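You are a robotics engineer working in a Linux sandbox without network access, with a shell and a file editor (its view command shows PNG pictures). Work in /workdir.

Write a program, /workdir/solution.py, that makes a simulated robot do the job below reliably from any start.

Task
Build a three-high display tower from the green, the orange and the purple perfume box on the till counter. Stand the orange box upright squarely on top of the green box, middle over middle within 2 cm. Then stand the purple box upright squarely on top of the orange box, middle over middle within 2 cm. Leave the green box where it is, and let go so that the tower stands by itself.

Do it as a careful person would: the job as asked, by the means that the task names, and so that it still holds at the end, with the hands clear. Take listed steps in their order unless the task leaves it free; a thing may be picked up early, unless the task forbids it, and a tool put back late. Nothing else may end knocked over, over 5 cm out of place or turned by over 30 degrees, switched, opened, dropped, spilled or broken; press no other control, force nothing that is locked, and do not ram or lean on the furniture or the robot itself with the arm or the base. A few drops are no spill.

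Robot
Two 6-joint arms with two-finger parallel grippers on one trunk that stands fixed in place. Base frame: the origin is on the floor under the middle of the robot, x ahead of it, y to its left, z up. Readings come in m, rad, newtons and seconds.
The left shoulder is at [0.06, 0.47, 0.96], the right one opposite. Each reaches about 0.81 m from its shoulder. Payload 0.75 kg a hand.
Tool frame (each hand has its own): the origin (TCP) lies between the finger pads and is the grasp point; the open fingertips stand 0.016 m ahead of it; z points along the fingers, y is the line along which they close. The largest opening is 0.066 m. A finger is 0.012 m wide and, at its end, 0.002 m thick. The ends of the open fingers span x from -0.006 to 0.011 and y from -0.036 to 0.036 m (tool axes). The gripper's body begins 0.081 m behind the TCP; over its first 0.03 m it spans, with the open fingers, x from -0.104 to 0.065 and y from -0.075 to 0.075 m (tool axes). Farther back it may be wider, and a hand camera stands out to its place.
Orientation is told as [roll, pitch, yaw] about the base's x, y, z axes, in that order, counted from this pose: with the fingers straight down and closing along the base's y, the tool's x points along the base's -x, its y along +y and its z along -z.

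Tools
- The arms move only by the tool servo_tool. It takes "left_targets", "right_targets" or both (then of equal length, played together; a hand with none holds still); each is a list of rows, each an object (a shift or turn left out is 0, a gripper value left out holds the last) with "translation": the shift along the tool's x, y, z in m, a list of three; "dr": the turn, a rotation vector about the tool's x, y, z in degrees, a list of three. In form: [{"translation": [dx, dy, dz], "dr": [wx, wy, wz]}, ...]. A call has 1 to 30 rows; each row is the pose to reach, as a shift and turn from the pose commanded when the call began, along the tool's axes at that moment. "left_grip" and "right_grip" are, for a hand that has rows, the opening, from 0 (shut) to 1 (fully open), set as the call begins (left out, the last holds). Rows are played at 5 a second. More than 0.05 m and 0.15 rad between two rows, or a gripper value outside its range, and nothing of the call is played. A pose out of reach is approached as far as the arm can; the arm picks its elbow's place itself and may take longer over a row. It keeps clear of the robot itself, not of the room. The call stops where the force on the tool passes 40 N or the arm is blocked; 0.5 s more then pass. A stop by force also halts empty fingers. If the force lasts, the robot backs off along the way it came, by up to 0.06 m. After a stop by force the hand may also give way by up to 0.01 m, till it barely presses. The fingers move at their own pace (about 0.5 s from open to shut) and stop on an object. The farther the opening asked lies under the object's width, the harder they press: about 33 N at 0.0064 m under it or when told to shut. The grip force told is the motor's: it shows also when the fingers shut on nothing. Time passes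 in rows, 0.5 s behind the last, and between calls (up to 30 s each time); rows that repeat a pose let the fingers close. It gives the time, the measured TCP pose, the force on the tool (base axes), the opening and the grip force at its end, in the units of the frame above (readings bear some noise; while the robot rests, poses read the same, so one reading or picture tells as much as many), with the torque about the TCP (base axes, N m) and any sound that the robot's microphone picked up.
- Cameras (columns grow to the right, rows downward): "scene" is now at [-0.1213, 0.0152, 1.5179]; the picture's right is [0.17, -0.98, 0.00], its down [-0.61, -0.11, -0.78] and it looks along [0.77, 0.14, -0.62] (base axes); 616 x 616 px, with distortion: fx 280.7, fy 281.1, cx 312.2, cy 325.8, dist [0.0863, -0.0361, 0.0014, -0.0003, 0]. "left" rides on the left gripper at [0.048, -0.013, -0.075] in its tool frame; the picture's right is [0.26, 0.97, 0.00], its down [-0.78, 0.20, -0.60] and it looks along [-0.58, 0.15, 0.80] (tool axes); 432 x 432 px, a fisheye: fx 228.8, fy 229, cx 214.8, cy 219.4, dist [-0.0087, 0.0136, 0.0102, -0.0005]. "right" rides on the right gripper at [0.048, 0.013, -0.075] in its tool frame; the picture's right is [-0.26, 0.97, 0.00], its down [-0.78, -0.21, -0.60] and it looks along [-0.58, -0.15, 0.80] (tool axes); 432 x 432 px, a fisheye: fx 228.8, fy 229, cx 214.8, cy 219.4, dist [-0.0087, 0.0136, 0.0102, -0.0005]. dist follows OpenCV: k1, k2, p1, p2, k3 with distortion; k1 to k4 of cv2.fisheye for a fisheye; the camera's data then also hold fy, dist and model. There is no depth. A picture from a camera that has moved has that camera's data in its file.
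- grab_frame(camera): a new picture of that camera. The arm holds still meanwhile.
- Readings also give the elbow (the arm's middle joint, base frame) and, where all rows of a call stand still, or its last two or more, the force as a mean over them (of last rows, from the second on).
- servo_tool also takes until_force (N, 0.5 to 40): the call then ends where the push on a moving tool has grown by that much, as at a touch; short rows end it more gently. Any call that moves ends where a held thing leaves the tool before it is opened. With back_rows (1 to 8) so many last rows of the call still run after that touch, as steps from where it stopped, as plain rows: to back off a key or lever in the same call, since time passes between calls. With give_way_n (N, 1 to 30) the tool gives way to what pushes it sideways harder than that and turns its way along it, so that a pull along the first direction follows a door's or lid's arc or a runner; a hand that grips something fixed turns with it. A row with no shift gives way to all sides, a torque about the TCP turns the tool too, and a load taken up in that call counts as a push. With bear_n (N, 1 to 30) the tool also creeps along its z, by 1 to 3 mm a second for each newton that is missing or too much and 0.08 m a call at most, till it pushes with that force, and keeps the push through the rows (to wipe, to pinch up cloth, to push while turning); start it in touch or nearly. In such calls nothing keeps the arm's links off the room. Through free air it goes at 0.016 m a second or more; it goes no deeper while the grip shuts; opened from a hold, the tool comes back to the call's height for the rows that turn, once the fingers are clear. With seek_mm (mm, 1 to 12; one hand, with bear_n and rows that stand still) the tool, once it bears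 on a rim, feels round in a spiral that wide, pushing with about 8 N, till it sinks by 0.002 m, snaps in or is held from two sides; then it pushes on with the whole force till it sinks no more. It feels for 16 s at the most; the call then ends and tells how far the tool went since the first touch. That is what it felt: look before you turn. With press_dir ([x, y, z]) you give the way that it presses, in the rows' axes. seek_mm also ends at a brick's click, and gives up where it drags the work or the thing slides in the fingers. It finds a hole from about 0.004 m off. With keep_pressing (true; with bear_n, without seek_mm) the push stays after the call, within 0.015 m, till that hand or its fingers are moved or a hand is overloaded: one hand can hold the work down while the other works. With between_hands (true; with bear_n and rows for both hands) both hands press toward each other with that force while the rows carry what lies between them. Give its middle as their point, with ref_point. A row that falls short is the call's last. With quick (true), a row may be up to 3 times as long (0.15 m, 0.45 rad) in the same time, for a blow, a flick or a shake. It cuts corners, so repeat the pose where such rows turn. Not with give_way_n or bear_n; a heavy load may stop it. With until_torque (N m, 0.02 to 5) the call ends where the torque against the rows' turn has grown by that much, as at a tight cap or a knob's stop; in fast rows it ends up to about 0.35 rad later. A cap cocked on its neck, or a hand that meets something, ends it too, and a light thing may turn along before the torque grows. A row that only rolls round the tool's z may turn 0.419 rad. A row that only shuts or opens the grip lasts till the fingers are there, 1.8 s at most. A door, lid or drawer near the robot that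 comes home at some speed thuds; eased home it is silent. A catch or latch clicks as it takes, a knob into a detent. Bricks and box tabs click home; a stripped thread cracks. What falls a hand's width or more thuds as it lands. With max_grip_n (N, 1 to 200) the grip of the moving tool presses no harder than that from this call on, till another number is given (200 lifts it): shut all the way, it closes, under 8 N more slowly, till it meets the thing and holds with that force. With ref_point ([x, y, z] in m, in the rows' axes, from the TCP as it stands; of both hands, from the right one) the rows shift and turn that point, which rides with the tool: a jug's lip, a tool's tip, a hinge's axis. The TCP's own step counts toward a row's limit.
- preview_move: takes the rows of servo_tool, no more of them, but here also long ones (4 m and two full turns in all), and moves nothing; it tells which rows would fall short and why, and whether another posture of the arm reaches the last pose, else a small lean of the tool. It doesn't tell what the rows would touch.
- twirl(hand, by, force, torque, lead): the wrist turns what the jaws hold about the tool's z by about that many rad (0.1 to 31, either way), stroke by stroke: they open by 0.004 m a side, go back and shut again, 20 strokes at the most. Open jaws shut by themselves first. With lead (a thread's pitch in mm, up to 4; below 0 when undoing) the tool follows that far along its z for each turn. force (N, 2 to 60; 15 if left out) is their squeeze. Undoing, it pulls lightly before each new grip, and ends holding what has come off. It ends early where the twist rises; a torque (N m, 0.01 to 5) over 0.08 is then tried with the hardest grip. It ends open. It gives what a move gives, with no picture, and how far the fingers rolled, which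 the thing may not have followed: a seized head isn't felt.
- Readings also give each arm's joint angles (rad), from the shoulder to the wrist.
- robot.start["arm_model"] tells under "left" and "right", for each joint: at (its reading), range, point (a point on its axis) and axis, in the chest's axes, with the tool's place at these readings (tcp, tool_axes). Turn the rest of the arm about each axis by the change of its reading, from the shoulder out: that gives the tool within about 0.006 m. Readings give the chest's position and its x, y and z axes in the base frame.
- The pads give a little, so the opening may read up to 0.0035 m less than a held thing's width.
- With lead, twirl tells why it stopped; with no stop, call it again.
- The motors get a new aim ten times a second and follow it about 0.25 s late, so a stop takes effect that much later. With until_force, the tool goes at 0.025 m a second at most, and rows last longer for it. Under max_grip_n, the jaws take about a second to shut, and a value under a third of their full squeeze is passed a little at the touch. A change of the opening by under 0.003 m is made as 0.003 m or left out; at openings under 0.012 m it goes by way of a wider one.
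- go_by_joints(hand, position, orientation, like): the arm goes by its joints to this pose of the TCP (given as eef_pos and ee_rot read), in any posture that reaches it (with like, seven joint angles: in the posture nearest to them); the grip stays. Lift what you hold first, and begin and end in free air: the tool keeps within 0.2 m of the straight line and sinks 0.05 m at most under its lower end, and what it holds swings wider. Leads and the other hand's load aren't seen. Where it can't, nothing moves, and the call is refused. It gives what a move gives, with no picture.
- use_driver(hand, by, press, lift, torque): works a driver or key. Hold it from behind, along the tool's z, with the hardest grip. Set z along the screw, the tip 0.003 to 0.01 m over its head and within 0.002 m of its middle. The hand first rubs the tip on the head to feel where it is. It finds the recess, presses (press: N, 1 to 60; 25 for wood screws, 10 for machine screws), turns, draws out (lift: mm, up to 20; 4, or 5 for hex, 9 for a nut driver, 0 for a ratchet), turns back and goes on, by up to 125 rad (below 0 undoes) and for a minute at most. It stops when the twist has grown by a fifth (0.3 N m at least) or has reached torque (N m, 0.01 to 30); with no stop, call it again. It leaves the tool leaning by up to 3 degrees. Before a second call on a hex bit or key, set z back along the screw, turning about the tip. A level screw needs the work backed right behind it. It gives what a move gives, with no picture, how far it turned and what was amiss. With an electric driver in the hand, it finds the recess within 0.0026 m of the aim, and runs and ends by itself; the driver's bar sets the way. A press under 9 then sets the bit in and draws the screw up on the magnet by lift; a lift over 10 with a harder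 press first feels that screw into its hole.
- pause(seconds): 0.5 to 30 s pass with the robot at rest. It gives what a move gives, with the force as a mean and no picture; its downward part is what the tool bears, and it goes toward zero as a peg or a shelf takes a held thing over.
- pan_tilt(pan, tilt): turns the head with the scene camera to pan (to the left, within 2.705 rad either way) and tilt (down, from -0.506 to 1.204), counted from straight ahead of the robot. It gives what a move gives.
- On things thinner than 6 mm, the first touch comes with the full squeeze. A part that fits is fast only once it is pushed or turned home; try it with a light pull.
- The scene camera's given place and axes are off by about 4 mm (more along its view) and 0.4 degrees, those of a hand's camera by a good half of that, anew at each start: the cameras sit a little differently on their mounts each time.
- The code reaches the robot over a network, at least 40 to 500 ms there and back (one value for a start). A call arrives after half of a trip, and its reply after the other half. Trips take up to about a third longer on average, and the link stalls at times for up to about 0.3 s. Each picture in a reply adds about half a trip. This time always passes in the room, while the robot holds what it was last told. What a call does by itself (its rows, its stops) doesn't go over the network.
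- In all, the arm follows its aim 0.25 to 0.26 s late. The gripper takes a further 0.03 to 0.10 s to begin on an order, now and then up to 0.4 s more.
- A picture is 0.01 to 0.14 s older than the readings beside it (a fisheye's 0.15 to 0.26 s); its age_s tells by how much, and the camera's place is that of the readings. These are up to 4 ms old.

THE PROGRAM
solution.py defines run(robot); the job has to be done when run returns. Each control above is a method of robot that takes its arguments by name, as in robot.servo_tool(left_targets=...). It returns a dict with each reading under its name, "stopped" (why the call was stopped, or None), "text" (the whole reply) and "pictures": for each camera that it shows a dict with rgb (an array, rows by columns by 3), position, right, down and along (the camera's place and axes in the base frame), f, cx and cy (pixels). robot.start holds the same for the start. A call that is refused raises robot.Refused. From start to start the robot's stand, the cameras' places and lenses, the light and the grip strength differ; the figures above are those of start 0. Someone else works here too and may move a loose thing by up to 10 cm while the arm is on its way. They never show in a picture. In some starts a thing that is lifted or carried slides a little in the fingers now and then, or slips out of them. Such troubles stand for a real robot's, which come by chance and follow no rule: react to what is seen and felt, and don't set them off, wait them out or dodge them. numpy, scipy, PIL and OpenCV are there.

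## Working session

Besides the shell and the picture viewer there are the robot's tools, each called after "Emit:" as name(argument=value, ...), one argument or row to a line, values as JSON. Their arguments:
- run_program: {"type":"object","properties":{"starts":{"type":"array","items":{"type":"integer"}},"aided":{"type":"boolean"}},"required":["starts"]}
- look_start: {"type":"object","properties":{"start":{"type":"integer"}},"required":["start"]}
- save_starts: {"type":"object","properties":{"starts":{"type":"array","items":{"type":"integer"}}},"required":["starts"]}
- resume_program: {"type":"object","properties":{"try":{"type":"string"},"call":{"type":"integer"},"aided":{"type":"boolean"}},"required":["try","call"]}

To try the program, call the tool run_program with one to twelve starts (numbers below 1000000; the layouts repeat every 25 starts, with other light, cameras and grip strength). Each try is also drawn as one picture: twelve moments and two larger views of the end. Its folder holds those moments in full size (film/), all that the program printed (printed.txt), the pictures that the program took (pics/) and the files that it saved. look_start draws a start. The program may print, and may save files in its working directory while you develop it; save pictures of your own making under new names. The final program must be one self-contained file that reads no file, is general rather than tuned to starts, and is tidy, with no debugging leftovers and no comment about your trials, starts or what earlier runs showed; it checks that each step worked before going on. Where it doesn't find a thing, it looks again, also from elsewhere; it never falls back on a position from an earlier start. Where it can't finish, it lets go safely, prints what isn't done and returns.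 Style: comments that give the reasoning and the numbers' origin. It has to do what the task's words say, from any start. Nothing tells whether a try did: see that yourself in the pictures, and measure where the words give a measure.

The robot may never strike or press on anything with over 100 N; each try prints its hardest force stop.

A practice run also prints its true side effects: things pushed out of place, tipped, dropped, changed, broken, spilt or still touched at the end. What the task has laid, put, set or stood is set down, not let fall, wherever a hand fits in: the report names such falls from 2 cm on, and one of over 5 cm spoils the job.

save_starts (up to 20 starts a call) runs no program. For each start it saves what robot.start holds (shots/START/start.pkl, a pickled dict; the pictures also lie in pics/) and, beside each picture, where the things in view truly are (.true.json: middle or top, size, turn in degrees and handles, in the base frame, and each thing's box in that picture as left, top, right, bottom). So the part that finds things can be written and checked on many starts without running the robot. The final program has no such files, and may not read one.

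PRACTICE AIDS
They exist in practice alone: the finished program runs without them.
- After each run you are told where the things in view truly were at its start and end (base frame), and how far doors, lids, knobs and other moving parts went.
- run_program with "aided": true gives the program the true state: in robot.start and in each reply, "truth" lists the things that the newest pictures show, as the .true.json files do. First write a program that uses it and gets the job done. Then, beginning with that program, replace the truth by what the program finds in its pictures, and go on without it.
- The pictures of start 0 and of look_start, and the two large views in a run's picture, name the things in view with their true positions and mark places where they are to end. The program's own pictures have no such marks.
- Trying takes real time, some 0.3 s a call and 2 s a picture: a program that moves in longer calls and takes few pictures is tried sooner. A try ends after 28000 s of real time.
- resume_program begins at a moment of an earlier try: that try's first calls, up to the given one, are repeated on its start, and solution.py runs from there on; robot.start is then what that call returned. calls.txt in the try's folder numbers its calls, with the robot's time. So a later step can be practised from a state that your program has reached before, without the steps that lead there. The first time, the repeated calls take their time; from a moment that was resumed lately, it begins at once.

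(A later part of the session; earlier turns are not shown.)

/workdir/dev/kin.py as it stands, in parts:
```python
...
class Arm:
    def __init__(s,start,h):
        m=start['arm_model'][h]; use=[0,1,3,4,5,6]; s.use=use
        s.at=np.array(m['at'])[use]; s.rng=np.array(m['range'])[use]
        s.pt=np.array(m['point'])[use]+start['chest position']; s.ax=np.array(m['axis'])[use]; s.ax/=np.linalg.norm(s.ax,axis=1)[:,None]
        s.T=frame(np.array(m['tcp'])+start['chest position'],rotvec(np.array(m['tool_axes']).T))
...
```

Emit:
run_program(
  starts=[1,2],
  aided=true,
)

```text
start 1: the program ran to its end; ended at 73 s after 60 calls; force stops 0; side effects: none; picture: runs/004_start1/film.png
truly, at the start (base frame, m): perfume box middle [0.5, -0.08, 0.947], turned 0.0 degrees; perfume box middle [0.54, 0.06, 0.962], turned 0.0 degrees; perfume box middle [0.5, 0.2, 0.947], turned 0.0 degrees; banknote middle [0.45, -0.46, 0.9], its own corners [[0.416, -0.39, 0.9], [0.416, -0.53, 0.9], [0.484, -0.53, 0.9], [0.484, -0.39, 0.9]], 100% lying open; till total key middle [0.53, 0.61, 1.004], slid to -0.0 (shut 0.0, open 0.004); banknote middle [0.45, -0.63, 0.9], its own corners [[0.416, -0.56, 0.9], [0.416, -0.7, 0.9], [0.484, -0.7, 0.9], [0.484, -0.56, 0.9]], 100% lying open; till void key middle [0.58, 0.61, 1.004], slid to -0.0 (shut 0.0, open 0.004); bank card middle [0.45, -0.27, 0.904], turned -85.0 degrees; change mat middle [0.45, -0.27, 0.902], turned -90.0 degrees; till no sale key middle [0.63, 0.61, 1.004], slid to -0.0 (shut 0.0, open 0.004); cash drawer middle [0.606, 0.58, 0.932], slid to 0.0 (shut 0.0, open 0.22); coin middle [0.43, -0.16, 0.901], turned -90.0 degrees
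truly, at the end (base frame, m): perfume box middle [0.5, -0.08, 0.947], turned 0.0 degrees; perfume box middle [0.54, 0.06, 0.962], turned 0.0 degrees; perfume box middle [0.5, 0.2, 0.947], turned 0.0 degrees; till total key middle [0.53, 0.61, 1.004], slid to -0.0 (shut 0.0, open 0.004); banknote middle [0.45, -0.46, 0.9], its own corners [[0.416, -0.39, 0.9], [0.416, -0.53, 0.9], [0.484, -0.53, 0.9], [0.484, -0.39, 0.9]], 100% lying open; till void key middle [0.58, 0.61, 1.004], slid to -0.0 (shut 0.0, open 0.004); banknote middle [0.45, -0.63, 0.9], its own corners [[0.416, -0.56, 0.9], [0.416, -0.7, 0.9], [0.484, -0.7, 0.9], [0.484, -0.56, 0.9]], 100% lying open; bank card middle [0.45, -0.27, 0.904], turned -85.0 degrees; change mat middle [0.45, -0.27, 0.902], turned -90.0 degrees; till no sale key middle [0.63, 0.61, 1.004], slid to -0.0 (shut 0.0, open 0.004); cash drawer middle [0.606, 0.58, 0.932], slid to 0.0 (shut 0.0, open 0.22); coin middle [0.43, -0.16, 0.901], turned -90.0 degrees
truly, parts that move: till total key slides from 0 (shut) to 4 (open) mm: -0 at the start, -0 to -0 on the way, -0 at the end; till void key slides from 0 (shut) to 4 (open) mm: -0 at the start, -0 to -0 on the way, -0 at the end; till no sale key slides from 0 (shut) to 4 (open) mm: -0 at the start, -0 to -0 on the way, -0 at the end; cash drawer slides from 0 (shut) to 220 (open) mm: 0 at the start, 0 to 0 on the way, 0 at the end; tag deactivator power switch turns from 0 (shut) to 50 (open) degrees: -0 at the start, -0 to -0 on the way, -0 at the end; card terminal enter key slides from 0 (shut) to 4 (open) mm: -0 at the start, -0 to -0 on the way, -0 at the end; card terminal zero key slides from 0 (shut) to 4 (open) mm: -0 at the start, -0 to -0 on the way, -0 at the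 end; card terminal nine key slides from 0 (shut) to 4 (open) mm: -0 at the start, -0 to -0 on the way, -0 at the end
.   0.   0.   0.  14.] r 0.4468 [-6.2, 12.2, -4.2] 
12     lead [  2.  -5. -10.  -5.   1.   1.] moved [  8.   9. -16.  15.  14.   0.] r 0.4493 [-5.5, 13.9, -2.5] 
-10    lead [ -5. -27.   1. -13.  -7.  -5.] moved [-15.   0.  11. -14. -14. -16.] r 0.4477 [5.7, -10.5, 2.9] 
-30    lead [ -2. -38.   0.  -9.  -1.  -4.] moved [-23.  -9.  21. -24. -26. -21.] r 0.4433 [8.1, -14.1, 0.8] 
-50    lead [ -5. -40.  -1.  -3.  -5. -14.] moved [-17. -18.  21. -26. -16. -10.] r 0.4387 [7.7, -14.2, 0.8] 
-56    lead [ -4. -38.   0.  -7.  -3.  -2.] moved [ -7.  -8.   5.  -2.  -8. -18.] r 0.4381 [7.5, -13.9, 0.5] 
-62    lead [ -1. -35.  -3. -10.   2.  -6.] moved [ -9.  -9.   9.  -3. -11.  -2.] r 0.4362 [8.2, -14.7, 1.4] 
to     lead [  0.  -7. -15.  -4.  -1.  -1.] moved [   98.   672. -1145.   132.   222.  -350.] r 0.5946 [-12.3, 23.9, -8.0] 
-70    lead [ -2. -51.  -2. -11.  -3.  -3.] moved [-68. -26.  57. -63. -68. -68.] r 0.5905 [17.7, -28.5, 7.0] 
0      lead [  2.  -5. -18.  -1.   6.   5.] moved [ 66.  24. -54.  60.  61.  62.] r 0.5940 [-12.1, 25.0, -7.8] 
0      lead [  2.  -7. -15.  -1.   4.   5.] moved [ 0.  2. -3.  0.  2.  0.] r 0.5941 [-12.7, 26.0, -7.7] 
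6      lead [  3.  -8. -10.  -7.   5.  11.] moved [  5.   7. -11.  12.   5.   0.] r 0.5953 [-12.5, 25.5, -8.6] 
12     lead [  2.  -5. -13.  -6.   4.   8.] moved [ 7.  3. -3.  5.  7.  9.] r 0.5950 [-12.2, 23.4, -6.8] 
-10    lead [ -3. -29.  -1. -11.  -4.   5.] moved [-17.   2.  10. -17. -14. -19.] r 0.5942 [8.4, -17.1, 6.7] 
-30    lead [  0. -46.  -7. -12.  -1.   3.] moved [-23.  -3.  26. -19. -23. -18.] r 0.5929 [15.7, -28.9, 6.0] 
-50    lead [ -3. -52.  -5.  -5.  -6.  -7.] moved [-17. -14.  18. -27. -15. -10.] r 0.5920 [7.8, -12.8, -0.4] 
-56    lead [ -2. -58.   1. -11. -10.   3.] moved [ -7.   0.   0.   0.  -2. -16.] r 0.5919 [1.8, -4.8, -5.2] 
-62    lead [ -2. -53.   7. -14. -11.   2.] moved [ -6. -11.   0.  -3.  -5.  -5.] r 0.5917 [14.8, -25.3, 4.5] 
e0.6   lead [  2.  -6. -14.   1.   6.  -1.] moved [ 58.  -1. -11.  47.  45.  65.] r 0.5924 [-5.5, 10.6, -1.7] 
e0.5   lead [  2.  -4. -17. -11.   4.  -1.] moved [  0.  48. -97.  12.   2.   0.] r 0.5982 [-13.3, 24.9, -7.5] 
e0.4   lead [  0. -12.  -7.  -4.  -3.  -2.] moved [   2.   58. -110.   -7.    7.    1.] r 0.6024 [-11.4, 22.0, -6.9] 
e0.3   lead [  0.  -4. -18.  -4.   1.  -4.] moved [  0.  42. -89.   0.  -4.   2.] r 0.6047 [-8.5, 16.4, -3.4] 
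e0.5   lead [  0. -57.   4.  -6.  -6.  -2.] moved [  0. -47. 178.   2.   7.  -2.] r 0.5989 [15.7, -29.5, 5.7]

start 2: the program ran to its end; ended at 85 s after 60 calls; force stops 0; side effects: none; picture: runs/004_start2/film.png
truly, at the start (base frame, m): perfume box middle [0.4, -0.18, 0.947], turned 0.0 degrees; perfume box middle [0.44, -0.04, 0.962], turned 0.0 degrees; perfume box middle [0.4, 0.1, 0.947], turned 0.0 degrees; till total key middle [0.43, 0.51, 1.004], slid to -0.0 (shut 0.0, open 0.004); till void key middle [0.48, 0.51, 1.004], slid to -0.0 (shut 0.0, open 0.004); till no sale key middle [0.53, 0.51, 1.004], slid to -0.0 (shut 0.0, open 0.004); cash drawer middle [0.506, 0.48, 0.932], slid to 0.0 (shut 0.0, open 0.22); coin middle [0.33, -0.26, 0.901], turned -90.0 degrees; bank card middle [0.35, -0.37, 0.904], turned -85.0 degrees; change mat middle [0.35, -0.37, 0.902], turned -90.0 degrees; till roll middle [0.6, 0.605, 1.027], turned -90.0 degrees; till middle [0.57, 0.48, 1.015], turned -90.0 degrees; tag deactivator power switch middle [0.595, -0.18, 0.934], turned to -0.0 degrees (shut 0.0, open 50.0); calculator middle [0.38, 0.8, 0.91], turned -90.0 degrees
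truly, at the end (base frame, m): perfume box middle [0.4, -0.18, 0.947], turned 0.0 degrees; perfume box middle [0.44, -0.04, 0.962], turned 0.0 degrees; perfume box middle [0.4, 0.1, 0.947], turned 0.0 degrees; till total key middle [0.43, 0.51, 1.004], slid to -0.0 (shut 0.0, open 0.004); till void key middle [0.48, 0.51, 1.004], slid to -0.0 (shut 0.0, open 0.004); till no sale key middle [0.53, 0.51, 1.004], slid to -0.0 (shut 0.0, open 0.004); bank card middle [0.35, -0.37, 0.904], turned -85.0 degrees; banknote middle [0.35, -0.56, 0.9], its own corners [[0.316, -0.49, 0.9], [0.316, -0.63, 0.9], [0.384, -0.63, 0.9], [0.384, -0.49, 0.9]], 100% lying open; change mat middle [0.35, -0.37, 0.902], turned -90.0 degrees; cash drawer middle [0.506, 0.48, 0.932], slid to 0.0 (shut 0.0, open 0.22); till roll middle [0.6, 0.605, 1.027], turned -90.0 degrees; coin middle [0.33, -0.26, 0.901], turned -90.0 degrees; till middle [0.57, 0.48, 1.015], turned -90.0 degrees; banknote middle [0.35, -0.73, 0.9], its own corners [[0.316, -0.66, 0.9], [0.316, -0.8, 0.9], [0.384, -0.8, 0.9], [0.384, -0.66, 0.9]], 100% lying open; calculator middle [0.38, 0.8, 0.91], turned -90.0 degrees
truly, parts that move: till total key slides from 0 (shut) to 4 (open) mm: -0 at the start, -0 to -0 on the way, -0 at the end; till void key slides from 0 (shut) to 4 (open) mm: -0 at the start, -0 to -0 on the way, -0 at the end; till no sale key slides from 0 (shut) to 4 (open) mm: -0 at the start, -0 to -0 on the way, -0 at the end; cash drawer slides from 0 (shut) to 220 (open) mm: 0 at the start, 0 to 0 on the way, 0 at the end; tag deactivator power switch turns from 0 (shut) to 50 (open) degrees: -0 at the start, -0 to -0 on the way, -0 at the end; card terminal enter key slides from 0 (shut) to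 4 (open) mm: -0 at the start, -0 to -0 on the way, -0 at the end; card terminal zero key slides from 0 (shut) to 4 (open) mm: -0 at the start, -0 to -0 on the way, -0 at the end; card terminal nine key slides from 0 (shut) to 4 (open) mm: -0 at the start, -0 to -0 on the way, -0 at the end
  -3.] moved [ 7.  7. -5.  1.  9. 16.] r 0.4473 [-7.0, 14.7, -4.3] 
12     lead [  1.  -2. -18.   3.   7.   1.] moved [ 6.  5. -5.  6.  1.  2.] r 0.4482 [-7.8, 13.9, -4.6] 
-10    lead [ -2. -24.  -1.  -8.  -1.  -3.] moved [-19.   0.   5. -11. -14. -18.] r 0.4469 [4.8, -11.0, 4.6] 
-30    lead [ -5. -42.   3.  -9.  -6.  -4.] moved [-17.  -2.  16. -19. -15. -19.] r 0.4440 [9.2, -15.7, 1.9] 
-50    lead [ -4. -41.   4.  -8.  -8.  -8.] moved [-21. -21.  19. -21. -18. -16.] r 0.4398 [10.0, -15.9, 0.8] 
-56    lead [ -3. -40.   3. -12.  -4.   3.] moved [ -7.  -7.   7.  -2. -10. -17.] r 0.4384 [8.9, -15.5, 1.7] 
-62    lead [ -4. -41.   2.  -8.  -6.  -3.] moved [ -5.  -5.   7. -10.  -4.   0.] r 0.4369 [10.6, -15.8, 1.8] 
to     lead [  3.   3. -31.  -6.   7.  -1.] moved [   92.   655. -1122.   136.   206.  -346.] r 0.5934 [-14.8, 27.4, -9.2] 
-70    lead [ -3. -44. -15.  -4.   0. -12.] moved [-64. -23.  54. -72. -63. -59.] r 0.5893 [18.1, -28.5, 7.2] 
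0      lead [  1.  -0. -24.   1.   5.  -5.] moved [ 66.  26. -61.  65.  65.  63.] r 0.5935 [-14.0, 27.7, -9.7] 
0      lead [  1.  -5. -17.  -2.   2.  -5.] moved [ 0.  5. -7.  3.  3.  0.] r 0.5941 [-14.6, 29.3, -9.6] 
6      lead [  0.  -1. -23.   4.   4.  -4.] moved [ 7.  2.  0.  0.  4.  5.] r 0.5942 [-9.4, 19.4, -6.6] 
12     lead [  3.  -2. -22.  -3.   5.  -3.] moved [ 3.  7. -7. 13.  5.  5.] r 0.5943 [-14.3, 29.2, -10.4] 
-10    lead [ -4. -26.   2. -12. -14.  -1.] moved [-15.   2.  -2. -13.  -3. -24.] r 0.5945 [-1.8, 2.0, 0.1] 
-30    lead [ -3. -46.   1.  -6.  -6.  -7.] moved [-21.   0.  21. -26. -28. -14.] r 0.5931 [7.5, -11.9, 1.3] 
-50    lead [ -4. -57.   5. -11.  -7.  -2.] moved [-19.  -9.  16. -15. -19. -25.] r 0.5924 [18.9, -31.1, 6.9] 
-56    lead [ -4. -56.   4. -10.  -6.  -5.] moved [-6. -7.  7. -7. -7. -3.] r 0.5918 [14.0, -25.3, 4.7] 
-62    lead [ -3. -52.  -2.  -7.  -3.  -2.] moved [ -7. -10.  12.  -9.  -9.  -9.] r 0.5914 [17.3, -28.3, 6.8] 
e0.6   lead [  1.  -6. -11.  -6.   5.   6.] moved [ 58.   2. -26.  61.  54.  54.] r 0.5926 [-6.4, 12.6, -2.9] 
e0.5   lead [  1. -24.  18. -11.  -9.  18.] moved [   0.   68. -129.    5.   14.  -12.] r 0.5994 [-15.0, 26.7, -9.8] 
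e0.4   lead [ -1.   0. -26.  -6.   2.  -1.] moved [  2.  26. -56.  -5. -11.  19.] r 0.6020 [-14.1, 25.0, -7.9] 
e0.3   lead [ -1.   5. -39.  -4.   2.  -7.] moved [  0.  45. -87.  -2.   0.   6.] r 0.6043 [-11.4, 19.2, -3.8] 
e0.5   lead [ -1. -48. -10.  -4.   2.  -5.] moved [  0. -47. 171.   0.   0.  -2.] r 0.5983 [18.6, -31.9, 6.7]
```

```bash
cd /workdir; mkdir -p src; cat > src/a_base.py <<'E'
"""Stack the orange perfume box on the green one and the purple box on the orange one.

The tower's top is out of reach with the fingers pointing down, so a box is taken from the
robot's side, across its narrow width, with the hand nearly level. The head camera finds the
boxes and judges the result. The arm's readings are off by about a centimetre and some degrees,
so all close work goes by the hand camera: the boxes' outlines in it tell where the hand truly
is and how a box sits in the fingers.
"""
import itertools
from collections import namedtuple

import cv2
import numpy as np
from scipy import ndimage
from scipy.spatial.transform import Rotation

DEG = np.pi / 180

# The shop, as measured: the counter's height, each box's length, width and height (m), and the
# hue of its card (degrees) with half of the saturation that it usually shows.
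COUNTER_Z = 0.900
SIZE = {"green": np.array([0.070, 0.042, 0.125]),
        "orange": np.array([0.070, 0.042, 0.095]),
        "purple": np.array([0.070, 0.042, 0.095])}
HUE = {"green": (130, 0.12), "orange": (41, 0.16), "purple": (261, 0.15)}
STANDS_ON = {"orange": "green", "purple": "orange"}
CORNERS = np.array(list(itertools.product((-0.5, 0.5), repeat=3)))

# The gripper, from the robot's description (tool frame, m).
FINGERS_DOWN = np.diag([-1.0, 1.0, -1.0])
FULL_OPENING = 0.066
FINGERTIP = 0.016
BODY_BACK, BODY_BELOW, BODY_ABOVE, BODY_SIDE = 0.081, 0.065, 0.104, 0.075
# Cross-sections that enclose a finger as the hand camera shows it: z, x from, x to, thickness.
FINGER = [(0.017, -0.008, 0.008, 0.004), (-0.025, -0.022, 0.017, 0.026), (-0.070, -0.040, 0.026, 0.042)]


class Trouble(Exception):
    """A step did not work out; the hand backs off and the job is looked at afresh."""


# ---------------------------------------------------------------------------------- geometry

inv = np.linalg.inv
norm = np.linalg.norm


def frame(position=(0, 0, 0), turn=(0, 0, 0)):
    """A 4 x 4 pose from a position and a rotation vector."""
    pose = np.eye(4)
    pose[:3, :3] = cv2.Rodrigues(np.array(turn, float))[0]
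    pose[:3, 3] = position
    return pose


def apply(pose, points):
    return np.asarray(points) @ pose[:3, :3].T + pose[:3, 3]


def turn_of(matrix):
    return Rotation.from_matrix(matrix[:3, :3]).as_rotvec()


def nudged(pose, change):
    """The pose shifted by change[:3] and turned about its own origin by change[3:]."""
    result = frame(pose[:3, 3] + change[:3], change[3:])
    result[:3, :3] = result[:3, :3] @ pose[:3, :3]
    return result


def gap(pose, goal):
    """The change that nudges pose into goal."""
    return np.r_[goal[:3, 3] - pose[:3, 3], turn_of(goal[:3, :3] @ pose[:3, :3].T)]


def spread(shift, degrees):
    """Standard deviations for the six numbers of a nudge."""
    return np.r_[np.ones(3) * shift, np.ones(3) * degrees * DEG]


def tool_pose(position, heading, dip):
    """The fingers point along heading, dip below the level, and close along a level line."""
    axes = Rotation.from_euler("xyz", [0, dip - np.pi / 2, heading]).as_matrix() @ FINGERS_DOWN
    return frame(position, turn_of(axes))


def heading_of(pose):
    """The compass direction at right angles to the pose's y axis (tools and boxes alike)."""
    return np.arctan2(-pose[0, 1], pose[1, 1])


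def beside(pose, ahead=0.0, left=0.0, up=0.0):
    """The pose shifted along level axes that follow its heading."""
    return frame(apply(frame(turn=(0, 0, heading_of(pose))), [ahead, left, up])) @ pose


def height_of(colour, pose):
    return np.abs(pose[2, :3]) @ SIZE[colour]


def foot_of(colour, pose):
    return pose[2, 3] - height_of(colour, pose) / 2


def distance_to_box(colour, pose, points):
    outside = np.abs(apply(inv(pose), points)) - SIZE[colour] / 2
    return norm(np.maximum(outside, 0), axis=1).min()


def lattice(low, high, spacing):
    """Points that fill an axis-aligned block."""
    axes = [np.linspace(a, b, int(np.ceil((b - a) / spacing)) + 1) for a, b in zip(low, high)]
    return np.stack(np.meshgrid(*axes), -1).reshape(-1, 3)


def finger_slices(opening, count):
    """The corners of count slices through the finger on the tool's +y side."""
    known = np.array(FINGER)[::-1]
    slices = []
    for z in np.linspace(known[0, 0], known[-1, 0], count):
        low, high, thick = (np.interp(z, known[:, 0], known[:, i]) for i in (1, 2, 3))
        slices.append([(x, opening / 2 + y, z) for x in (low, high) for y in (0, thick)])
    return np.array(slices)


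def hand_points(opening):
    """Points all over the fingers, the gripper's body and the wrist, to check clearance with."""
    finger = finger_slices(opening, 8).reshape(-1, 3)
    body = lattice((-BODY_ABOVE, -BODY_SIDE, -BODY_BACK - 0.04), (BODY_BELOW, BODY_SIDE, -BODY_BACK), 0.025)
    wrist = lattice((-0.04, -0.04, -0.24), (0.04, 0.04, -0.12), 0.04)
    return np.vstack([finger, finger * [1, -1, 1], body, wrist])


E
cat > src/b_vision.py <<'E'
# ------------------------------------------------------------------------------------ vision

def sample(image, pixels):
    """The image's values at (column, row) places; 0 outside it."""
    return ndimage.map_coordinates(image, [pixels[..., 1], pixels[..., 0]], order=1)


class View:
    """One picture: its lens, the camera's place as read, and where each box's colour shows."""

    def __init__(self, picture):
        self.lens = picture
        self.pose = frame(picture["position"],
                          turn_of(np.array([picture[axis] for axis in ("right", "down", "along")]).T))
        self.fisheye = picture.get("model") == "fisheye"

        # Most of the shop is grey, which gives away the camera's colour cast.
        rgb = np.asarray(picture["rgb"], np.float32)
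        self.grey = rgb.mean(2)
        plain = (self.grey > 40) & (self.grey < 220) & (np.ptp(rgb, axis=2) < 0.25 * self.grey)
        if plain.any():
            rgb = rgb / np.median(rgb[plain] / self.grey[plain][:, None], axis=0)
        rgb = cv2.GaussianBlur(rgb, (0, 0), 0.6)

        # In the plane of hues the granite's black and white specks all vanish. A box's tint is
        # linear in the pixel values, so blur does not shift its edges.
        red = rgb[..., 0] - (rgb[..., 1] + rgb[..., 2]) / 2
        lime = (rgb[..., 1] - rgb[..., 2]) * np.sqrt(3) / 2
        self.saturation = np.hypot(red, lime) / (rgb.max(2) + 20)
        self.tint, self.mask = {}, {}
        for colour, (hue, saturation) in HUE.items():
            along = red * np.cos(hue * DEG) + lime * np.sin(hue * DEG)
            across = lime * np.cos(hue * DEG) - red * np.sin(hue * DEG)
            # 4 grey levels cover the grain; the hue may be off by 23 degrees. Print is filled in.
            coloured = (along > 4 + saturation * rgb.max(2)) & (np.abs(across) < np.tan(23 * DEG) * along)
            self.tint[colour] = along
            self.mask[colour] = ndimage.binary_fill_holes(coloured).astype(np.float32)

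        # Where a box can be seen at all: the fisheye's image circle has a radius of 1.14 f.
        self.clear = np.pad(np.ones(np.subtract(self.grey.shape, 2), np.float32), 1)
        if self.fisheye:
            row, column = np.indices(self.grey.shape)
            self.clear[np.hypot(column - picture["cx"], row - picture["cy"]) > 1.14 * picture["f"]] = 0

    def project(self, points):
        """Pixels of points in the camera's frame, by OpenCV's two lens models."""
        lens, k = self.lens, self.lens["dist"]
        x, y, z = np.moveaxis(points, -1, 0)
        # The polynomials hold only within the field of view, hence the caps.
        if self.fisheye:
            radius = np.maximum(np.hypot(x, y), 1e-9)
            t = np.minimum(np.arctan2(radius, z), 1.6)
            scale = t * (1 + k[0] * t**2 + k[1] * t**4 + k[2] * t**6 + k[3] * t**8) / radius
            u, v = x * scale, y * scale
        else:
            x, y = x / np.maximum(z, 0.01), y / np.maximum(z, 0.01)
            r2 = np.minimum(x * x + y * y, 2.5)
            scale = 1 + k[0] * r2 + k[1] * r2**2 + k[4] * r2**3
            u = x * scale + 2 * k[2] * x * y + k[3] * (r2 + 2 * x * x)
            v = y * scale + 2 * k[3] * x * y + k[2] * (r2 + 2 * y * y)
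        return np.stack([lens["cx"] + lens["f"] * u, lens["cy"] + lens["fy"] * v], -1)

    def point_at_height(self, pixel, z):
        """Where the ray through a pixel of the head camera meets a level plane, or None."""
        lens = self.lens
        matrix = np.array([[lens["f"], 0, lens["cx"]], [0, lens["fy"], lens["cy"]], [0, 0, 1]])
        flat = cv2.undistortPoints(np.array([[pixel]], float), matrix, np.array(lens["dist"], float))
        ray = self.pose[:3, :3] @ np.r_[flat.ravel(), 1]
        return self.pose[:3, 3] + ray * (z - self.pose[2, 3]) / ray[2] if ray[2] < -0.05 else None

    def block_fingers(self, mount, opening):
        """Rule out the pixels that the fingers cover; mount is the camera's pose in the tool."""
        for side in (1, -1):
            slices = self.project(apply(inv(mount), finger_slices(opening, 16) * [1, side, 1]))
            for pair in zip(slices, slices[1:]):
                cv2.fillConvexPoly(self.clear, cv2.convexHull(np.vstack(pair).round().astype(np.int32)), 0)


def outline(colour, pose, spacing):
    """Points (box frame) on the edges that bound a box for a camera, and the edges' directions."""
    size, eye = SIZE[colour], inv(pose)[:3, 3]
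    points, directions = [np.empty((0, 3))], [np.empty((0, 3))]
    for axis, sign_i, sign_j in itertools.product(range(3), (-1, 1), (-1, 1)):
        i, j = (axis + 1) % 3, (axis + 2) % 3
        # An edge belongs to the outline when just one of its two faces looks at the camera.
        if (sign_i * eye[i] > size[i] / 2) != (sign_j * eye[j] > size[j] / 2):
            count = max(4, int(size[axis] / spacing))
            edge = np.zeros((count, 3))
            edge[:, axis] = np.linspace(-1, 1, count + 2)[1:-1]
            edge[:, i], edge[:, j] = sign_i, sign_j
            points.append(edge * size / 2)
            directions.append(np.tile(np.eye(3)[axis], (count, 1)))
    return np.vstack(points), np.vstack(directions)


def hidden(colour, poses, points):
    """Which of a box's points (camera frame) lie behind another box or within 1 mm of that."""
    result = np.zeros(len(points), bool)
    for other in poses.keys() - {colour}:
        back, half = inv(poses[other]), SIZE[other] / 2 + 0.001
        rays = apply(back, points) - back[:3, 3] + 1e-12
        low, high = (-half - back[:3, 3]) / rays, (half - back[:3, 3]) / rays
        enter, leave = np.minimum(low, high).max(1), np.maximum(low, high).min(1)
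        result |= (enter < np.minimum(leave, 1)) & (leave > 0)
    return result


Edges = namedtuple("Edges", "points pixels normals expected")


def match_edges(view, colour, poses, reach):
    """Find the border of a box's colour within reach pixels of its expected outline."""
    pose = poses[colour]
    points, directions = outline(colour, pose, max(0.002, 2.5 * norm(pose[:3, 3]) / view.lens["f"]))
    pixels = view.project(apply(pose, points))
    along = view.project(apply(pose, points + 1e-4 * directions)) - pixels
    along /= norm(along, axis=1, keepdims=True) + 1e-12
    outward = along[:, ::-1] * [1, -1]
    outward *= np.sign(np.sum(outward * (pixels - view.project(apply(pose, 0.99 * points))), 1))[:, None]
    seen = ~hidden(colour, poses, apply(pose, points))
    for step in (-3, 0, 3):
        seen &= sample(view.clear, pixels + step * outward) > 0.99
    points, pixels, along, outward = points[seen], pixels[seen], along[seen], outward[seen]

    steps = np.arange(-reach - 3, reach + 3.1, 0.5)
    lines = pixels[:, None] + steps[None, :, None] * outward[:, None]
    mask, each = sample(view.mask[colour], lines), np.arange(len(points))
    if reach > 3:
        # From afar: the cut that leaves most colour inside and least outside, which print cannot fool.
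        clear = sample(view.clear, lines)
        best = np.cumsum((mask - 0.4) * clear, 1)[:, :-3].argmax(1)
        found = (best > 3) & (best < len(steps) - 4) & (clear[each, best + 3] > 0.99)
        offset = steps[best]
    else:
        # From near: the steepest fall of the tint, to a fraction of a pixel by a parabola.
        tint = sum(sample(view.tint[colour], lines + step * along[:, None]) for step in (-1, 0, 1))
        fall = -ndimage.gaussian_filter1d(tint, 1.6, axis=1, order=1, mode="nearest")
        best = fall[:, 5:-5].argmax(1) + 5
        before, peak, after = (fall[each, best + step] for step in (-1, 0, 1))
        found = ((peak >= np.maximum(before, after)) & (mask[each, best - 5] > 0.5)
                 & (tint[each, best + 5] < 0.6 * tint[each, best - 5]))
        offset = steps[best] + 0.25 * (after - before) / np.maximum(2 * peak - before - after, 1e-6)
    return Edges(points[found], (pixels + offset[:, None] * outward)[found], outward[found], len(points))


Fit = namedtuple("Fit", "change covariance matched expected")


def fit_outlines(view, poses_for, covariance, start=None, reaches=(14, 14, 8, 5, 3, 3, 2, 2)):
    """Fit the boxes' outlines to a picture by robust Gauss-Newton steps, in an ever narrower band.

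    poses_for(change) gives the boxes' poses in the camera's frame; covariance tells how large
    a change is likely.
    """
    prior = inv(covariance)
    change = np.zeros(len(prior)) if start is None else start

    def misses(trial):
        poses = poses_for(trial)
        return [np.sum((view.project(apply(poses[colour], e.points)) - e.pixels) * e.normals, 1)
                for colour, e in edges.items()]

    for reach in reaches:
        expected = poses_for(change)
        edges = {colour: match_edges(view, colour, expected, reach) for colour in expected}
        miss = np.concatenate(misses(change))
        slope = np.stack([np.concatenate(misses(change + step)) - miss
                          for step in 1e-5 * np.eye(len(change))], 1) / 1e-5
        scale = max(0.5, reach / 4)
        for _ in range(4):
            # Neighbouring points share their errors, so each counts as three times less sure.
            weight = 1 / (1 + (miss / scale) ** 2) / (3 * scale) ** 2
            information = slope.T @ (slope * weight[:, None]) + prior
            change = change - np.linalg.solve(information, slope.T @ (weight * miss) + prior @ change)
            miss = np.concatenate(misses(change))
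    matched = {colour: int(np.sum(np.abs(m) < 1.3)) for colour, m in zip(edges, misses(change))}
    return Fit(change, inv(information), matched, {colour: e.expected for colour, e in edges.items()})


# The ways a box can rest, as turns from upright: standing, on a narrow side, on a broad side.
RESTS = [(0, 0, 0), (0, np.pi / 2, 0), (np.pi / 2, 0, 0)]


def overlap(view, colour, pose, blob):
    """How well a box at this pose explains a blob: shared area over joint area."""
    drawn = np.zeros(blob.shape, np.uint8)
    corners = view.project(apply(inv(view.pose) @ pose, CORNERS * SIZE[colour]))
    cv2.fillConvexPoly(drawn, cv2.convexHull((corners * 16).round().astype(np.int32)), 1, shift=4)
    # Another box may stand in front of this one, so its pixels count neither way.
    drawn = (drawn > 0) & (sum(view.mask[other] for other in SIZE if other != colour) == 0)
    return (drawn & blob).sum() / (drawn | blob).sum()


def find_box(view, colour, support=None):
    """The pose of a box in a picture of the head camera, or None.

    It may rest on the counter in any way, or on support: the middle of another box's top.
    """
    labels, count = ndimage.label(ndimage.binary_closing(view.mask[colour] > 0, iterations=2))
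    areas = np.bincount(labels.ravel())
    # A box covers some 700 pixels and a true fit overlaps it by over 0.8; arms and glare cost some.
    best, best_overlap = None, 0.6
    for label in np.flatnonzero(areas[1:] > 150) + 1:
        blob = labels == label
        middle = ndimage.center_of_mass(blob)[::-1]
        for rest, on_box in itertools.product(RESTS, {False, support is not None}):
            z = (support[2] if on_box else COUNTER_Z) + height_of(colour, frame(turn=rest)) / 2
            place = view.point_at_height(middle, z)
            # Only what is within the arms' reach counts; the shelves hold boxes of all colours.
            if place is None or not (0.15 < place[0] < 0.9 and abs(place[1]) < 0.7):
                continue
            if on_box and norm(place[:2] - support[:2]) > 0.07:
                continue
            for heading in np.arange(-60, 91, 30) * DEG:
                guess = frame(place, (0, 0, heading)) @ frame(turn=rest)

                def moved(change):
                    return nudged(guess, np.r_[change[:2], 0, 0, 0, change[2]])

                fit = fit_outlines(view, lambda change: {colour: inv(view.pose) @ moved(change)},
                                   np.diag([0.03, 0.03, 25 * DEG]) ** 2, reaches=(7, 4, 3, 2))
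                score = overlap(view, colour, moved(fit.change), blob)
                if score > best_overlap:
                    best, best_overlap = moved(fit.change), score
    return best


def find_boxes(view, colours):
    """The poses of those boxes that the head camera shows, from the tower's foot upward."""
    boxes = {}
    for colour in colours:
        lower = STANDS_ON.get(colour)
        top = boxes[lower][:3, 3] + [0, 0, height_of(lower, boxes[lower]) / 2] if lower in boxes else None
        pose = find_box(view, colour, top)
        if pose is not None:
            boxes[colour] = pose
    if not boxes:
        return boxes

    # Once more all together, now that it is known which box hides which.
    def moved(change):
        return {colour: nudged(pose, np.r_[part[:2], 0, 0, 0, part[2]])
                for (colour, pose), part in zip(boxes.items(), change.reshape(-1, 3))}

    fit = fit_outlines(view, lambda change: {c: inv(view.pose) @ pose for c, pose in moved(change).items()},
                       np.diag([0.01, 0.01, 10 * DEG] * len(boxes)) ** 2, reaches=(5, 3, 2, 2, 2))
    return moved(fit.change)


E
cat > dev/util.py <<'E'
import sys,glob,pickle,json,time
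exec(''.join(open(f).read() for f in sorted(glob.glob('/workdir/src/[a-y]_*.py'))))
def fmt(d): return '['+' '.join(f'{v*1e3:5.1f}' for v in d[:3])+' |'+' '.join(f'{np.degrees(v):5.1f}' for v in d[3:])+']'
def draw(view, poses, k=2, flip=True):
    im = np.ascontiguousarray(view.lens['rgb'][:, :, ::-1]).copy()
    im = cv2.resize(im, None, fx=k, fy=k, interpolation=cv2.INTER_CUBIC)
    for c, T in poses.items():
        P, D = outline(c, T, 0.002 if view.fisheye else .006)
        for u, v in view.project(apply(T, P)):
            cv2.circle(im, (int(round((u + .5) * k - .5)), int(round((v + .5) * k - .5))), 1 if k>1 else 0, (0, 0, 255), -1)
    return np.ascontiguousarray(im[::-1, ::-1]) if flip and view.fisheye else im
def sheet(ims,n,f='/workdir/dev/m1.png'):
    ims=list(ims)+[ims[0]*0]*(-len(ims)%n)
    cv2.imwrite(f,np.vstack([np.hstack(ims[i:i+n]) for i in range(0,len(ims),n)]))
E
cat > dev/t3.py <<'E'
from util import *
E=[]
for s in range(40):
    d=pickle.load(open(f'shots/{s}/start.pkl','rb'))
    t=dict(zip(['orange','green','purple'],[th for th in json.load(open(f'shots/{s}/pics/000_scene.true.json'))['things'] if 'perf' in th['name']]))
    t0=time.time(); v=View(d['pictures']['scene']); B=find_boxes(v,SIZE)
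    e=[gap(frame(t[c]['centre']),B[c]) if c in B else np.ones(6)*9 for c in SIZE]; E+=e
    if np.abs(e).max()>.08: print(s,*map(fmt,e),round(time.time()-t0,1))
print(fmt(np.median(E,0)),fmt(np.percentile(np.abs(E),90,axis=0)),time.time()-t0)
E
python3 dev/t3.py
```

```text
0 [ 38.3   1.7 -27.0 |  0.1  90.0  -0.1] [ 13.4  -1.8 -12.0 |  3.0  90.0  -3.0] [  9.2   4.9 -12.0 | -3.8  89.9   3.8] 0.5
1 [ 13.1   7.1   0.5 |  0.0   0.0   2.4] [ 13.8   1.9   0.5 |  0.0   0.0  -2.6] [ 25.6  11.8 -12.0 | -4.4  89.9   4.4] 0.5
2 [ 37.4  -1.4 -27.0 |  1.2  90.0  -1.2] [ -1.2   1.4   0.5 |  0.0   0.0  -0.2] [ 11.4   4.9 -12.0 | -3.2  90.0   3.2] 0.6
3 [ 31.2  -1.2 -27.0 |  0.0  90.0  -0.0] [  1.8  -1.6   0.5 |  0.0   0.0  -0.5] [ 17.1   3.8 -12.0 | -4.0  89.9   4.0] 0.4
4 [ 35.0   5.4 -27.0 | -2.6  90.0   2.6] [-13.3   0.2   0.5 |  0.0   0.0  -2.1] [  3.1   3.4 -12.0 | -4.6  89.9   4.6] 0.6
5 [ 32.3   1.8 -27.0 |  0.4  90.0  -0.4] [ 13.1   0.2 -12.0 |  4.1  89.9  -4.1] [ 10.5   4.6 -12.0 | -3.8  89.9   3.8] 0.8
6 [  0.7   5.6   0.5 |  0.0   0.0   0.7] [  0.2   5.0   0.5 |  0.0   0.0  -1.5] [ 13.2   9.0 -12.0 | -4.2  89.9   4.2] 0.6
7 [ -0.8   4.4   0.5 |  0.0   0.0   3.2] [ -1.3   1.5   0.5 |  0.0   0.0  -2.2] [ 14.5   8.6 -12.0 | -4.2  89.9   4.2] 0.4
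8 [ 42.2  -3.0 -27.0 |  0.9  90.0  -0.9] [ 18.2  -5.7 -12.0 |  3.4  90.0  -3.4] [ 15.6   2.9 -12.0 | -3.8  89.9   3.8] 0.6
9 [ 60.8  -1.7 -27.0 |  0.0  90.0  -0.0] [ 10.9  -2.5   0.5 |  0.0   0.0  -1.5] [ 28.0   2.9 -12.0 | -3.4  90.0   3.4] 0.4
10 [ 53.5  12.5 -27.0 | -2.5  90.0   2.5] [  0.8   4.6   0.5 |  0.0   0.0  -2.2] [ 16.5  11.5 -12.0 | -3.8  89.9   3.8] 0.4
11 [ 34.5  -4.4 -27.0 |  1.9  90.0  -1.9] [  5.4  -3.9   0.5 |  0.0   0.0   0.0] [ 17.7   3.2 -12.0 | -3.5  90.0   3.5] 0.7
12 [ 14.0   2.1   0.5 |  0.0   0.0  -0.3] [ 10.7  -2.0   0.5 |  0.0   0.0  -2.2] [ 35.2  11.6 -12.0 | -2.7  90.0   2.7] 0.7
13 [ 52.9   1.8 -27.0 | -2.3  90.0   2.3] [  5.1  -2.4   0.5 |  0.0   0.0  -2.7] [ 18.5   0.5 -12.0 | -4.7  89.9   4.7] 0.5
14 [ 35.0   1.1 -27.0 |  0.4  90.0  -0.4] [ -1.5   0.5   0.5 |  0.0   0.0   0.2] [  9.1   8.2 -12.0 | -3.8  89.9   3.8] 0.6
15 [ 52.6  12.7 -27.0 | -2.2  90.0   2.2] [  9.0   7.4   0.5 |  0.0   0.0  -2.3] [ 21.3  17.3 -12.0 |-11.1  89.5  11.1] 0.4
16 [ 38.4   4.5 -27.0 |  2.3  90.0  -2.3] [  9.4   7.8   0.5 |  0.0   0.0  -0.7] [ 24.3  11.3 -12.0 | -3.2  90.0   3.2] 0.6
17 [ 42.8  17.1 -27.0 | -2.7  90.0   2.7] [ -2.9  11.9   0.5 |  0.0   0.0  -2.3] [ 13.0  16.7 -12.0 | -5.0  89.9   5.0] 0.4
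18 [  9.3  -6.9   0.5 |  0.0   0.0  -1.2] [ 10.3  -8.9   0.5 |  0.0   0.0   0.7] [ 21.0  -0.9 -12.0 | -3.6  89.9   3.6] 0.6
19 [  5.9   3.1   0.5 |  0.0   0.0   3.2] [  4.6  -0.7   0.5 |  0.0   0.0  -2.3] [ 21.1   8.4 -12.0 | -4.4  89.9   4.4] 0.5
20 [ 40.4  -6.6 -27.0 |  1.1  90.0  -1.1] [ -1.1  -6.6   0.5 |  0.0   0.0  -0.3] [ 12.1   1.0 -12.0 | -3.7  89.9   3.7] 0.6
21 [ 35.1  -9.3 -27.0 |  1.7  90.0  -1.7] [ 19.7 -15.0 -12.0 |  6.8  89.8  -6.8] [ 18.8  -2.4 -12.0 | -3.3  90.0   3.3] 0.6
22 [ 21.8  -0.4 -27.0 |  0.9  90.0  -0.9] [  5.5  -2.9 -12.0 |  3.6  89.9  -3.6] [  4.8   4.7 -12.0 | -3.8  89.9   3.8] 0.7
23 [ 24.1  -1.1 -27.0 |  1.8  90.0  -1.8] [ -5.9   1.2   0.5 |  0.0   0.0  -0.6] [  5.8   4.7 -12.0 | -3.5  90.0   3.5] 0.6
24 [ 30.2   4.0 -27.0 |  1.8  90.0  -1.8] [  1.3   6.7   0.5 |  0.0   0.0  -0.5] [ 16.2  10.4 -12.0 | -3.6  89.9   3.6] 0.6
25 [ 14.5  -1.6   0.5 |  0.0   0.0   0.9] [ 14.4  -4.6   0.5 |  0.0   0.0  -1.1] [ 31.4   3.7 -12.0 | -3.5  89.9   3.5] 0.7
26 [ 56.5   1.3 -27.0 | -2.8  90.0   2.8] [  9.0  -5.8   0.5 |  0.0   0.0  -2.7] [ 23.6   2.9 -12.0 | -7.6  89.8   7.6] 0.5
27 [ 36.5  -2.1 -27.0 |  0.8  90.0  -0.8] [9000.0 9000.0 9000.0 |515.7 515.7 515.7] [ 15.2   2.0 -12.0 | -3.8  89.9   3.8] 0.6
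28 [  8.9   2.8   0.5 |  0.0   0.0   1.4] [ 10.8  -0.8   0.5 |  0.0   0.0  -0.4] [ 20.7   7.5 -12.0 | -4.1  89.9   4.1] 0.4
29 [  8.8   2.6   0.5 |  0.0   0.0   3.1] [  8.4  -1.0   0.5 |  0.0   0.0  -1.7] [ 21.6  12.1 -12.0 | -9.8  89.6   9.8] 0.4
30 [ 30.8  -4.9 -27.0 |  1.4  90.0  -1.4] [  0.7  -2.5   0.5 |  0.0   0.0  -1.4] [ 15.0   0.1 -12.0 | -3.1  90.0   3.1] 0.6
31 [  7.9  -0.5   0.5 |  0.0   0.0   0.3] [  7.3  -2.0   0.5 |  0.0   0.0  -1.3] [ 21.0   3.8 -12.0 | -4.2  89.9   4.2] 0.5
32 [ 12.4   3.1   0.5 |  0.0   0.0   2.0] [ 11.4  -1.7   0.5 |  0.0   0.0  -2.8] [ 26.9   8.2 -12.0 | -3.5  89.9   3.5] 0.5
33 [ 35.1  -4.1 -27.0 |  1.6  90.0  -1.6] [  5.3  -1.6   0.5 |  0.0   0.0  -0.1] [ 18.0   2.7 -12.0 | -4.0  89.9   4.0] 0.7
34 [  5.5   7.8   0.5 |  0.0   0.0   0.3] [  5.0   4.4   0.5 |  0.0   0.0  -1.1] [ 17.1  14.1 -12.0 | -4.5  89.9   4.5] 0.5
35 [ 47.1   7.9 -27.0 | -3.0  90.0   3.0] [ -0.4  -0.1   0.5 |  0.0   0.0  -2.1] [ 12.0  10.9 -12.0 | -9.1  89.7   9.1] 0.5
36 [ 42.8  -5.5 -27.0 |  1.3  90.0  -1.3] [  2.5  -3.2   0.5 |  0.0   0.0  -0.7] [ 15.8   1.5 -12.0 | -3.8  89.9   3.8] 0.7
37 [  7.7   3.6   0.5 |  0.0   0.0   0.5] [  7.3   1.0   0.5 |  0.0   0.0  -0.2] [ 21.6   8.9 -12.0 | -3.7  89.9   3.7] 0.4
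38 [  9.8   2.0   0.5 |  0.0   0.0   1.4] [  8.4  -1.8   0.5 |  0.0   0.0  -1.5] [ 24.7   7.5 -12.0 | -3.8  89.9   3.8] 0.5
39 [ 26.6  -5.6 -27.0 |  1.8  90.0  -1.8] [ -2.6  -4.2   0.5 |  0.0   0.0  -0.4] [ 10.9   0.5 -12.0 | -3.2  90.0   3.2] 0.7
[ 13.9   1.9 -12.0 |  0.0  89.9   0.3] [ 38.3  11.5  27.0 |  4.3  90.0   4.3] 0.6607275009155273
```

```bash
cd /workdir; python3 - <<'E'
s=open('src/b_vision.py').read()
a=s.index('def overlap('); b=s.index('def find_box(')
s=s[:a]+'''def within(corners, pixels):
    """Which pixels lie inside the convex hull of the corners."""
    hull = cv2.convexHull(corners.astype(np.float32))[:, 0]
    sides, offsets = np.roll(hull, -1, 0) - hull, pixels[:, None] - hull
    return np.all(sides[:, 0] * offsets[..., 1] >= sides[:, 1] * offsets[..., 0], 1)


def likeness(view, colour, pose, blob):
    """How well a box at this pose explains a blob: shared area over joint area, and shading."""
    corners = apply(pose, CORNERS * SIZE[colour])
    drawn = view.project(apply(inv(view.pose), corners))
    low, high = np.clip([np.floor(drawn.min(0)), np.ceil(drawn.max(0))], 0, np.subtract(blob.shape[::-1], 1))
    pixels = lattice(np.r_[low, 0], np.r_[high, 0], 1)[:, :2].round().astype(int)
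    pixels = pixels[within(drawn, pixels)]
    columns, rows = pixels.T
    shared = blob[rows, columns]
    # Another box may stand in front of this one, so its pixels count neither way.
    covered = sum(view.mask[other][rows, columns] for other in SIZE if other != colour) > 0
    overlap = shared.sum() / (blob.sum() + np.sum(~shared & ~covered))
    # From the head, a standing and a lying box have much the same outline. The lamps light the
    # top face far more than the sides, though, so the brightness tells where that face ends.
    top = within(drawn[corners[:, 2] > pose[2, 3]], pixels[shared])
    if top.all() or not top.any():
        return overlap, 0.0
    return overlap, np.corrcoef(top, view.grey[rows, columns][shared])[0, 1]


'''+s[b:]
s=s.replace('''    # A box covers some 700 pixels and a true fit overlaps it by over 0.8; arms and glare cost some.
    best, best_overlap = None, 0.6
''','''    best, best_score = None, 0.0
    # A box covers some 700 pixels, the coin a tenth of that.
''')
s=s.replace('''                score = overlap(view, colour, moved(fit.change), blob)
                if score > best_overlap:
                    best, best_overlap = moved(fit.change), score
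''','''                overlap, shading = likeness(view, colour, moved(fit.change), blob)
                # A true fit overlaps by about 0.9; glare or a finger in the way may cost some of that.
                if overlap > 0.6 and overlap + 0.5 * shading > best_score:
                    best, best_score = moved(fit.change), overlap + 0.5 * shading
''')
open('src/b_vision.py','w').write(s)
E
cat >> dev/t3.py <<'E'
import util
L=util.likeness; rec=[]
def lk(v,c,p,b):
    r=L(v,c,p,b); rec.append((c,int(np.argmax(np.abs(p[2,:3]))),*r)); return r
util.likeness=lk
M=[]
for s in range(40):
    d=pickle.load(open(f'shots/{s}/start.pkl','rb')); rec.clear(); find_boxes(View(d['pictures']['scene']),SIZE)
    M.append([[max([r[2:] for r in rec if r[0]==c and r[1]==a] or [(0,0)],key=lambda r:r[0]+.5*r[1]) for a in (2,0,1)] for c in SIZE])
M=np.array(M); np.set_printoptions(precision=2,suppress=True,linewidth=200)
print(np.percentile(M.reshape(40,-1),[0,10,50,100],axis=0)); S=M@[1,.5]; print(np.sort(S[...,0]-S[...,1:].max(-1),0)[:5].T)
E
python3 dev/t3.py
```

```text
15 [  7.5   8.9   0.5 |  0.0   0.0   3.1] [  9.0   7.4   0.5 |  0.0   0.0  -2.3] [  4.9  11.8   0.5 |  0.0   0.0  13.3] 0.4
27 [  2.6  -0.5   0.5 |  0.0   0.0  -0.5] [9000.0 9000.0 9000.0 |515.7 515.7 515.7] [  2.1  -1.3   0.5 |  0.0   0.0   1.6] 0.6
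[  3.5   0.9   0.5 |  0.0   0.0   0.3] [ 12.0   7.8   0.5 |  0.0   0.0   2.8] 0.7066357135772705
[[0.84 0.76 0.83 0.4  0.48 0.24 0.58 0.6  0.54 0.46 0.52 0.44 0.88 0.58 0.87 0.39 0.54 0.38]
 [0.86 0.79 0.84 0.41 0.49 0.3  0.65 0.79 0.62 0.57 0.55 0.47 0.9  0.8  0.89 0.57 0.58 0.45]
 [0.91 0.83 0.87 0.47 0.51 0.38 0.9  0.9  0.86 0.75 0.59 0.65 0.92 0.82 0.91 0.6  0.6  0.5 ]
 [0.95 0.94 0.94 0.52 0.54 0.47 0.95 0.93 0.9  0.79 0.68 0.78 0.95 0.85 0.93 0.65 0.68 0.64]]
[[0.1  0.13 0.14 0.16 0.16]
 [0.08 0.09 0.09 0.1  0.1 ]
 [0.09 0.09 0.09 0.1  0.1 ]]
```

```bash
cd /workdir; cat >> dev/t3.py <<'E'
ims=[]
for s in np.argsort(M[:,1,0,0])[:8]:
    d=pickle.load(open(f'shots/{s}/start.pkl','rb')); v=View(d['pictures']['scene'])
    b=[th for th in json.load(open(f'shots/{s}/pics/000_scene.true.json'))['things'] if 'perf' in th['name']][0]['box']
    cx,cy=(b[0]+b[2])//2,(b[1]+b[3])//2; sl=np.s_[cy-35:cy+35,cx-25:cx+25]
    print(s,M[s,1,0],v.lens['rgb'][cy-14,cx])
    ims.append(cv2.resize(np.vstack([v.lens['rgb'][sl][...,::-1],np.dstack([v.mask['orange'][sl]*255]*3).astype(np.uint8)]),None,fx=4,fy=4,interpolation=0))
sheet(ims,8)
E
python3 dev/t3.py | tail -8
```

```text
27 [0.58 0.6 ] [255 255 255]
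30 [0.62 0.76] [255 255 249]
23 [0.62 0.7 ] [255 255 225]
21 [0.63 0.69] [255 255 252]
22 [0.65 0.79] [254 254 251]
5 [0.67 0.83] [255 255 232]
14 [0.7  0.86] [254 255 237]
2 [0.77 0.84] [251 254 197]
```

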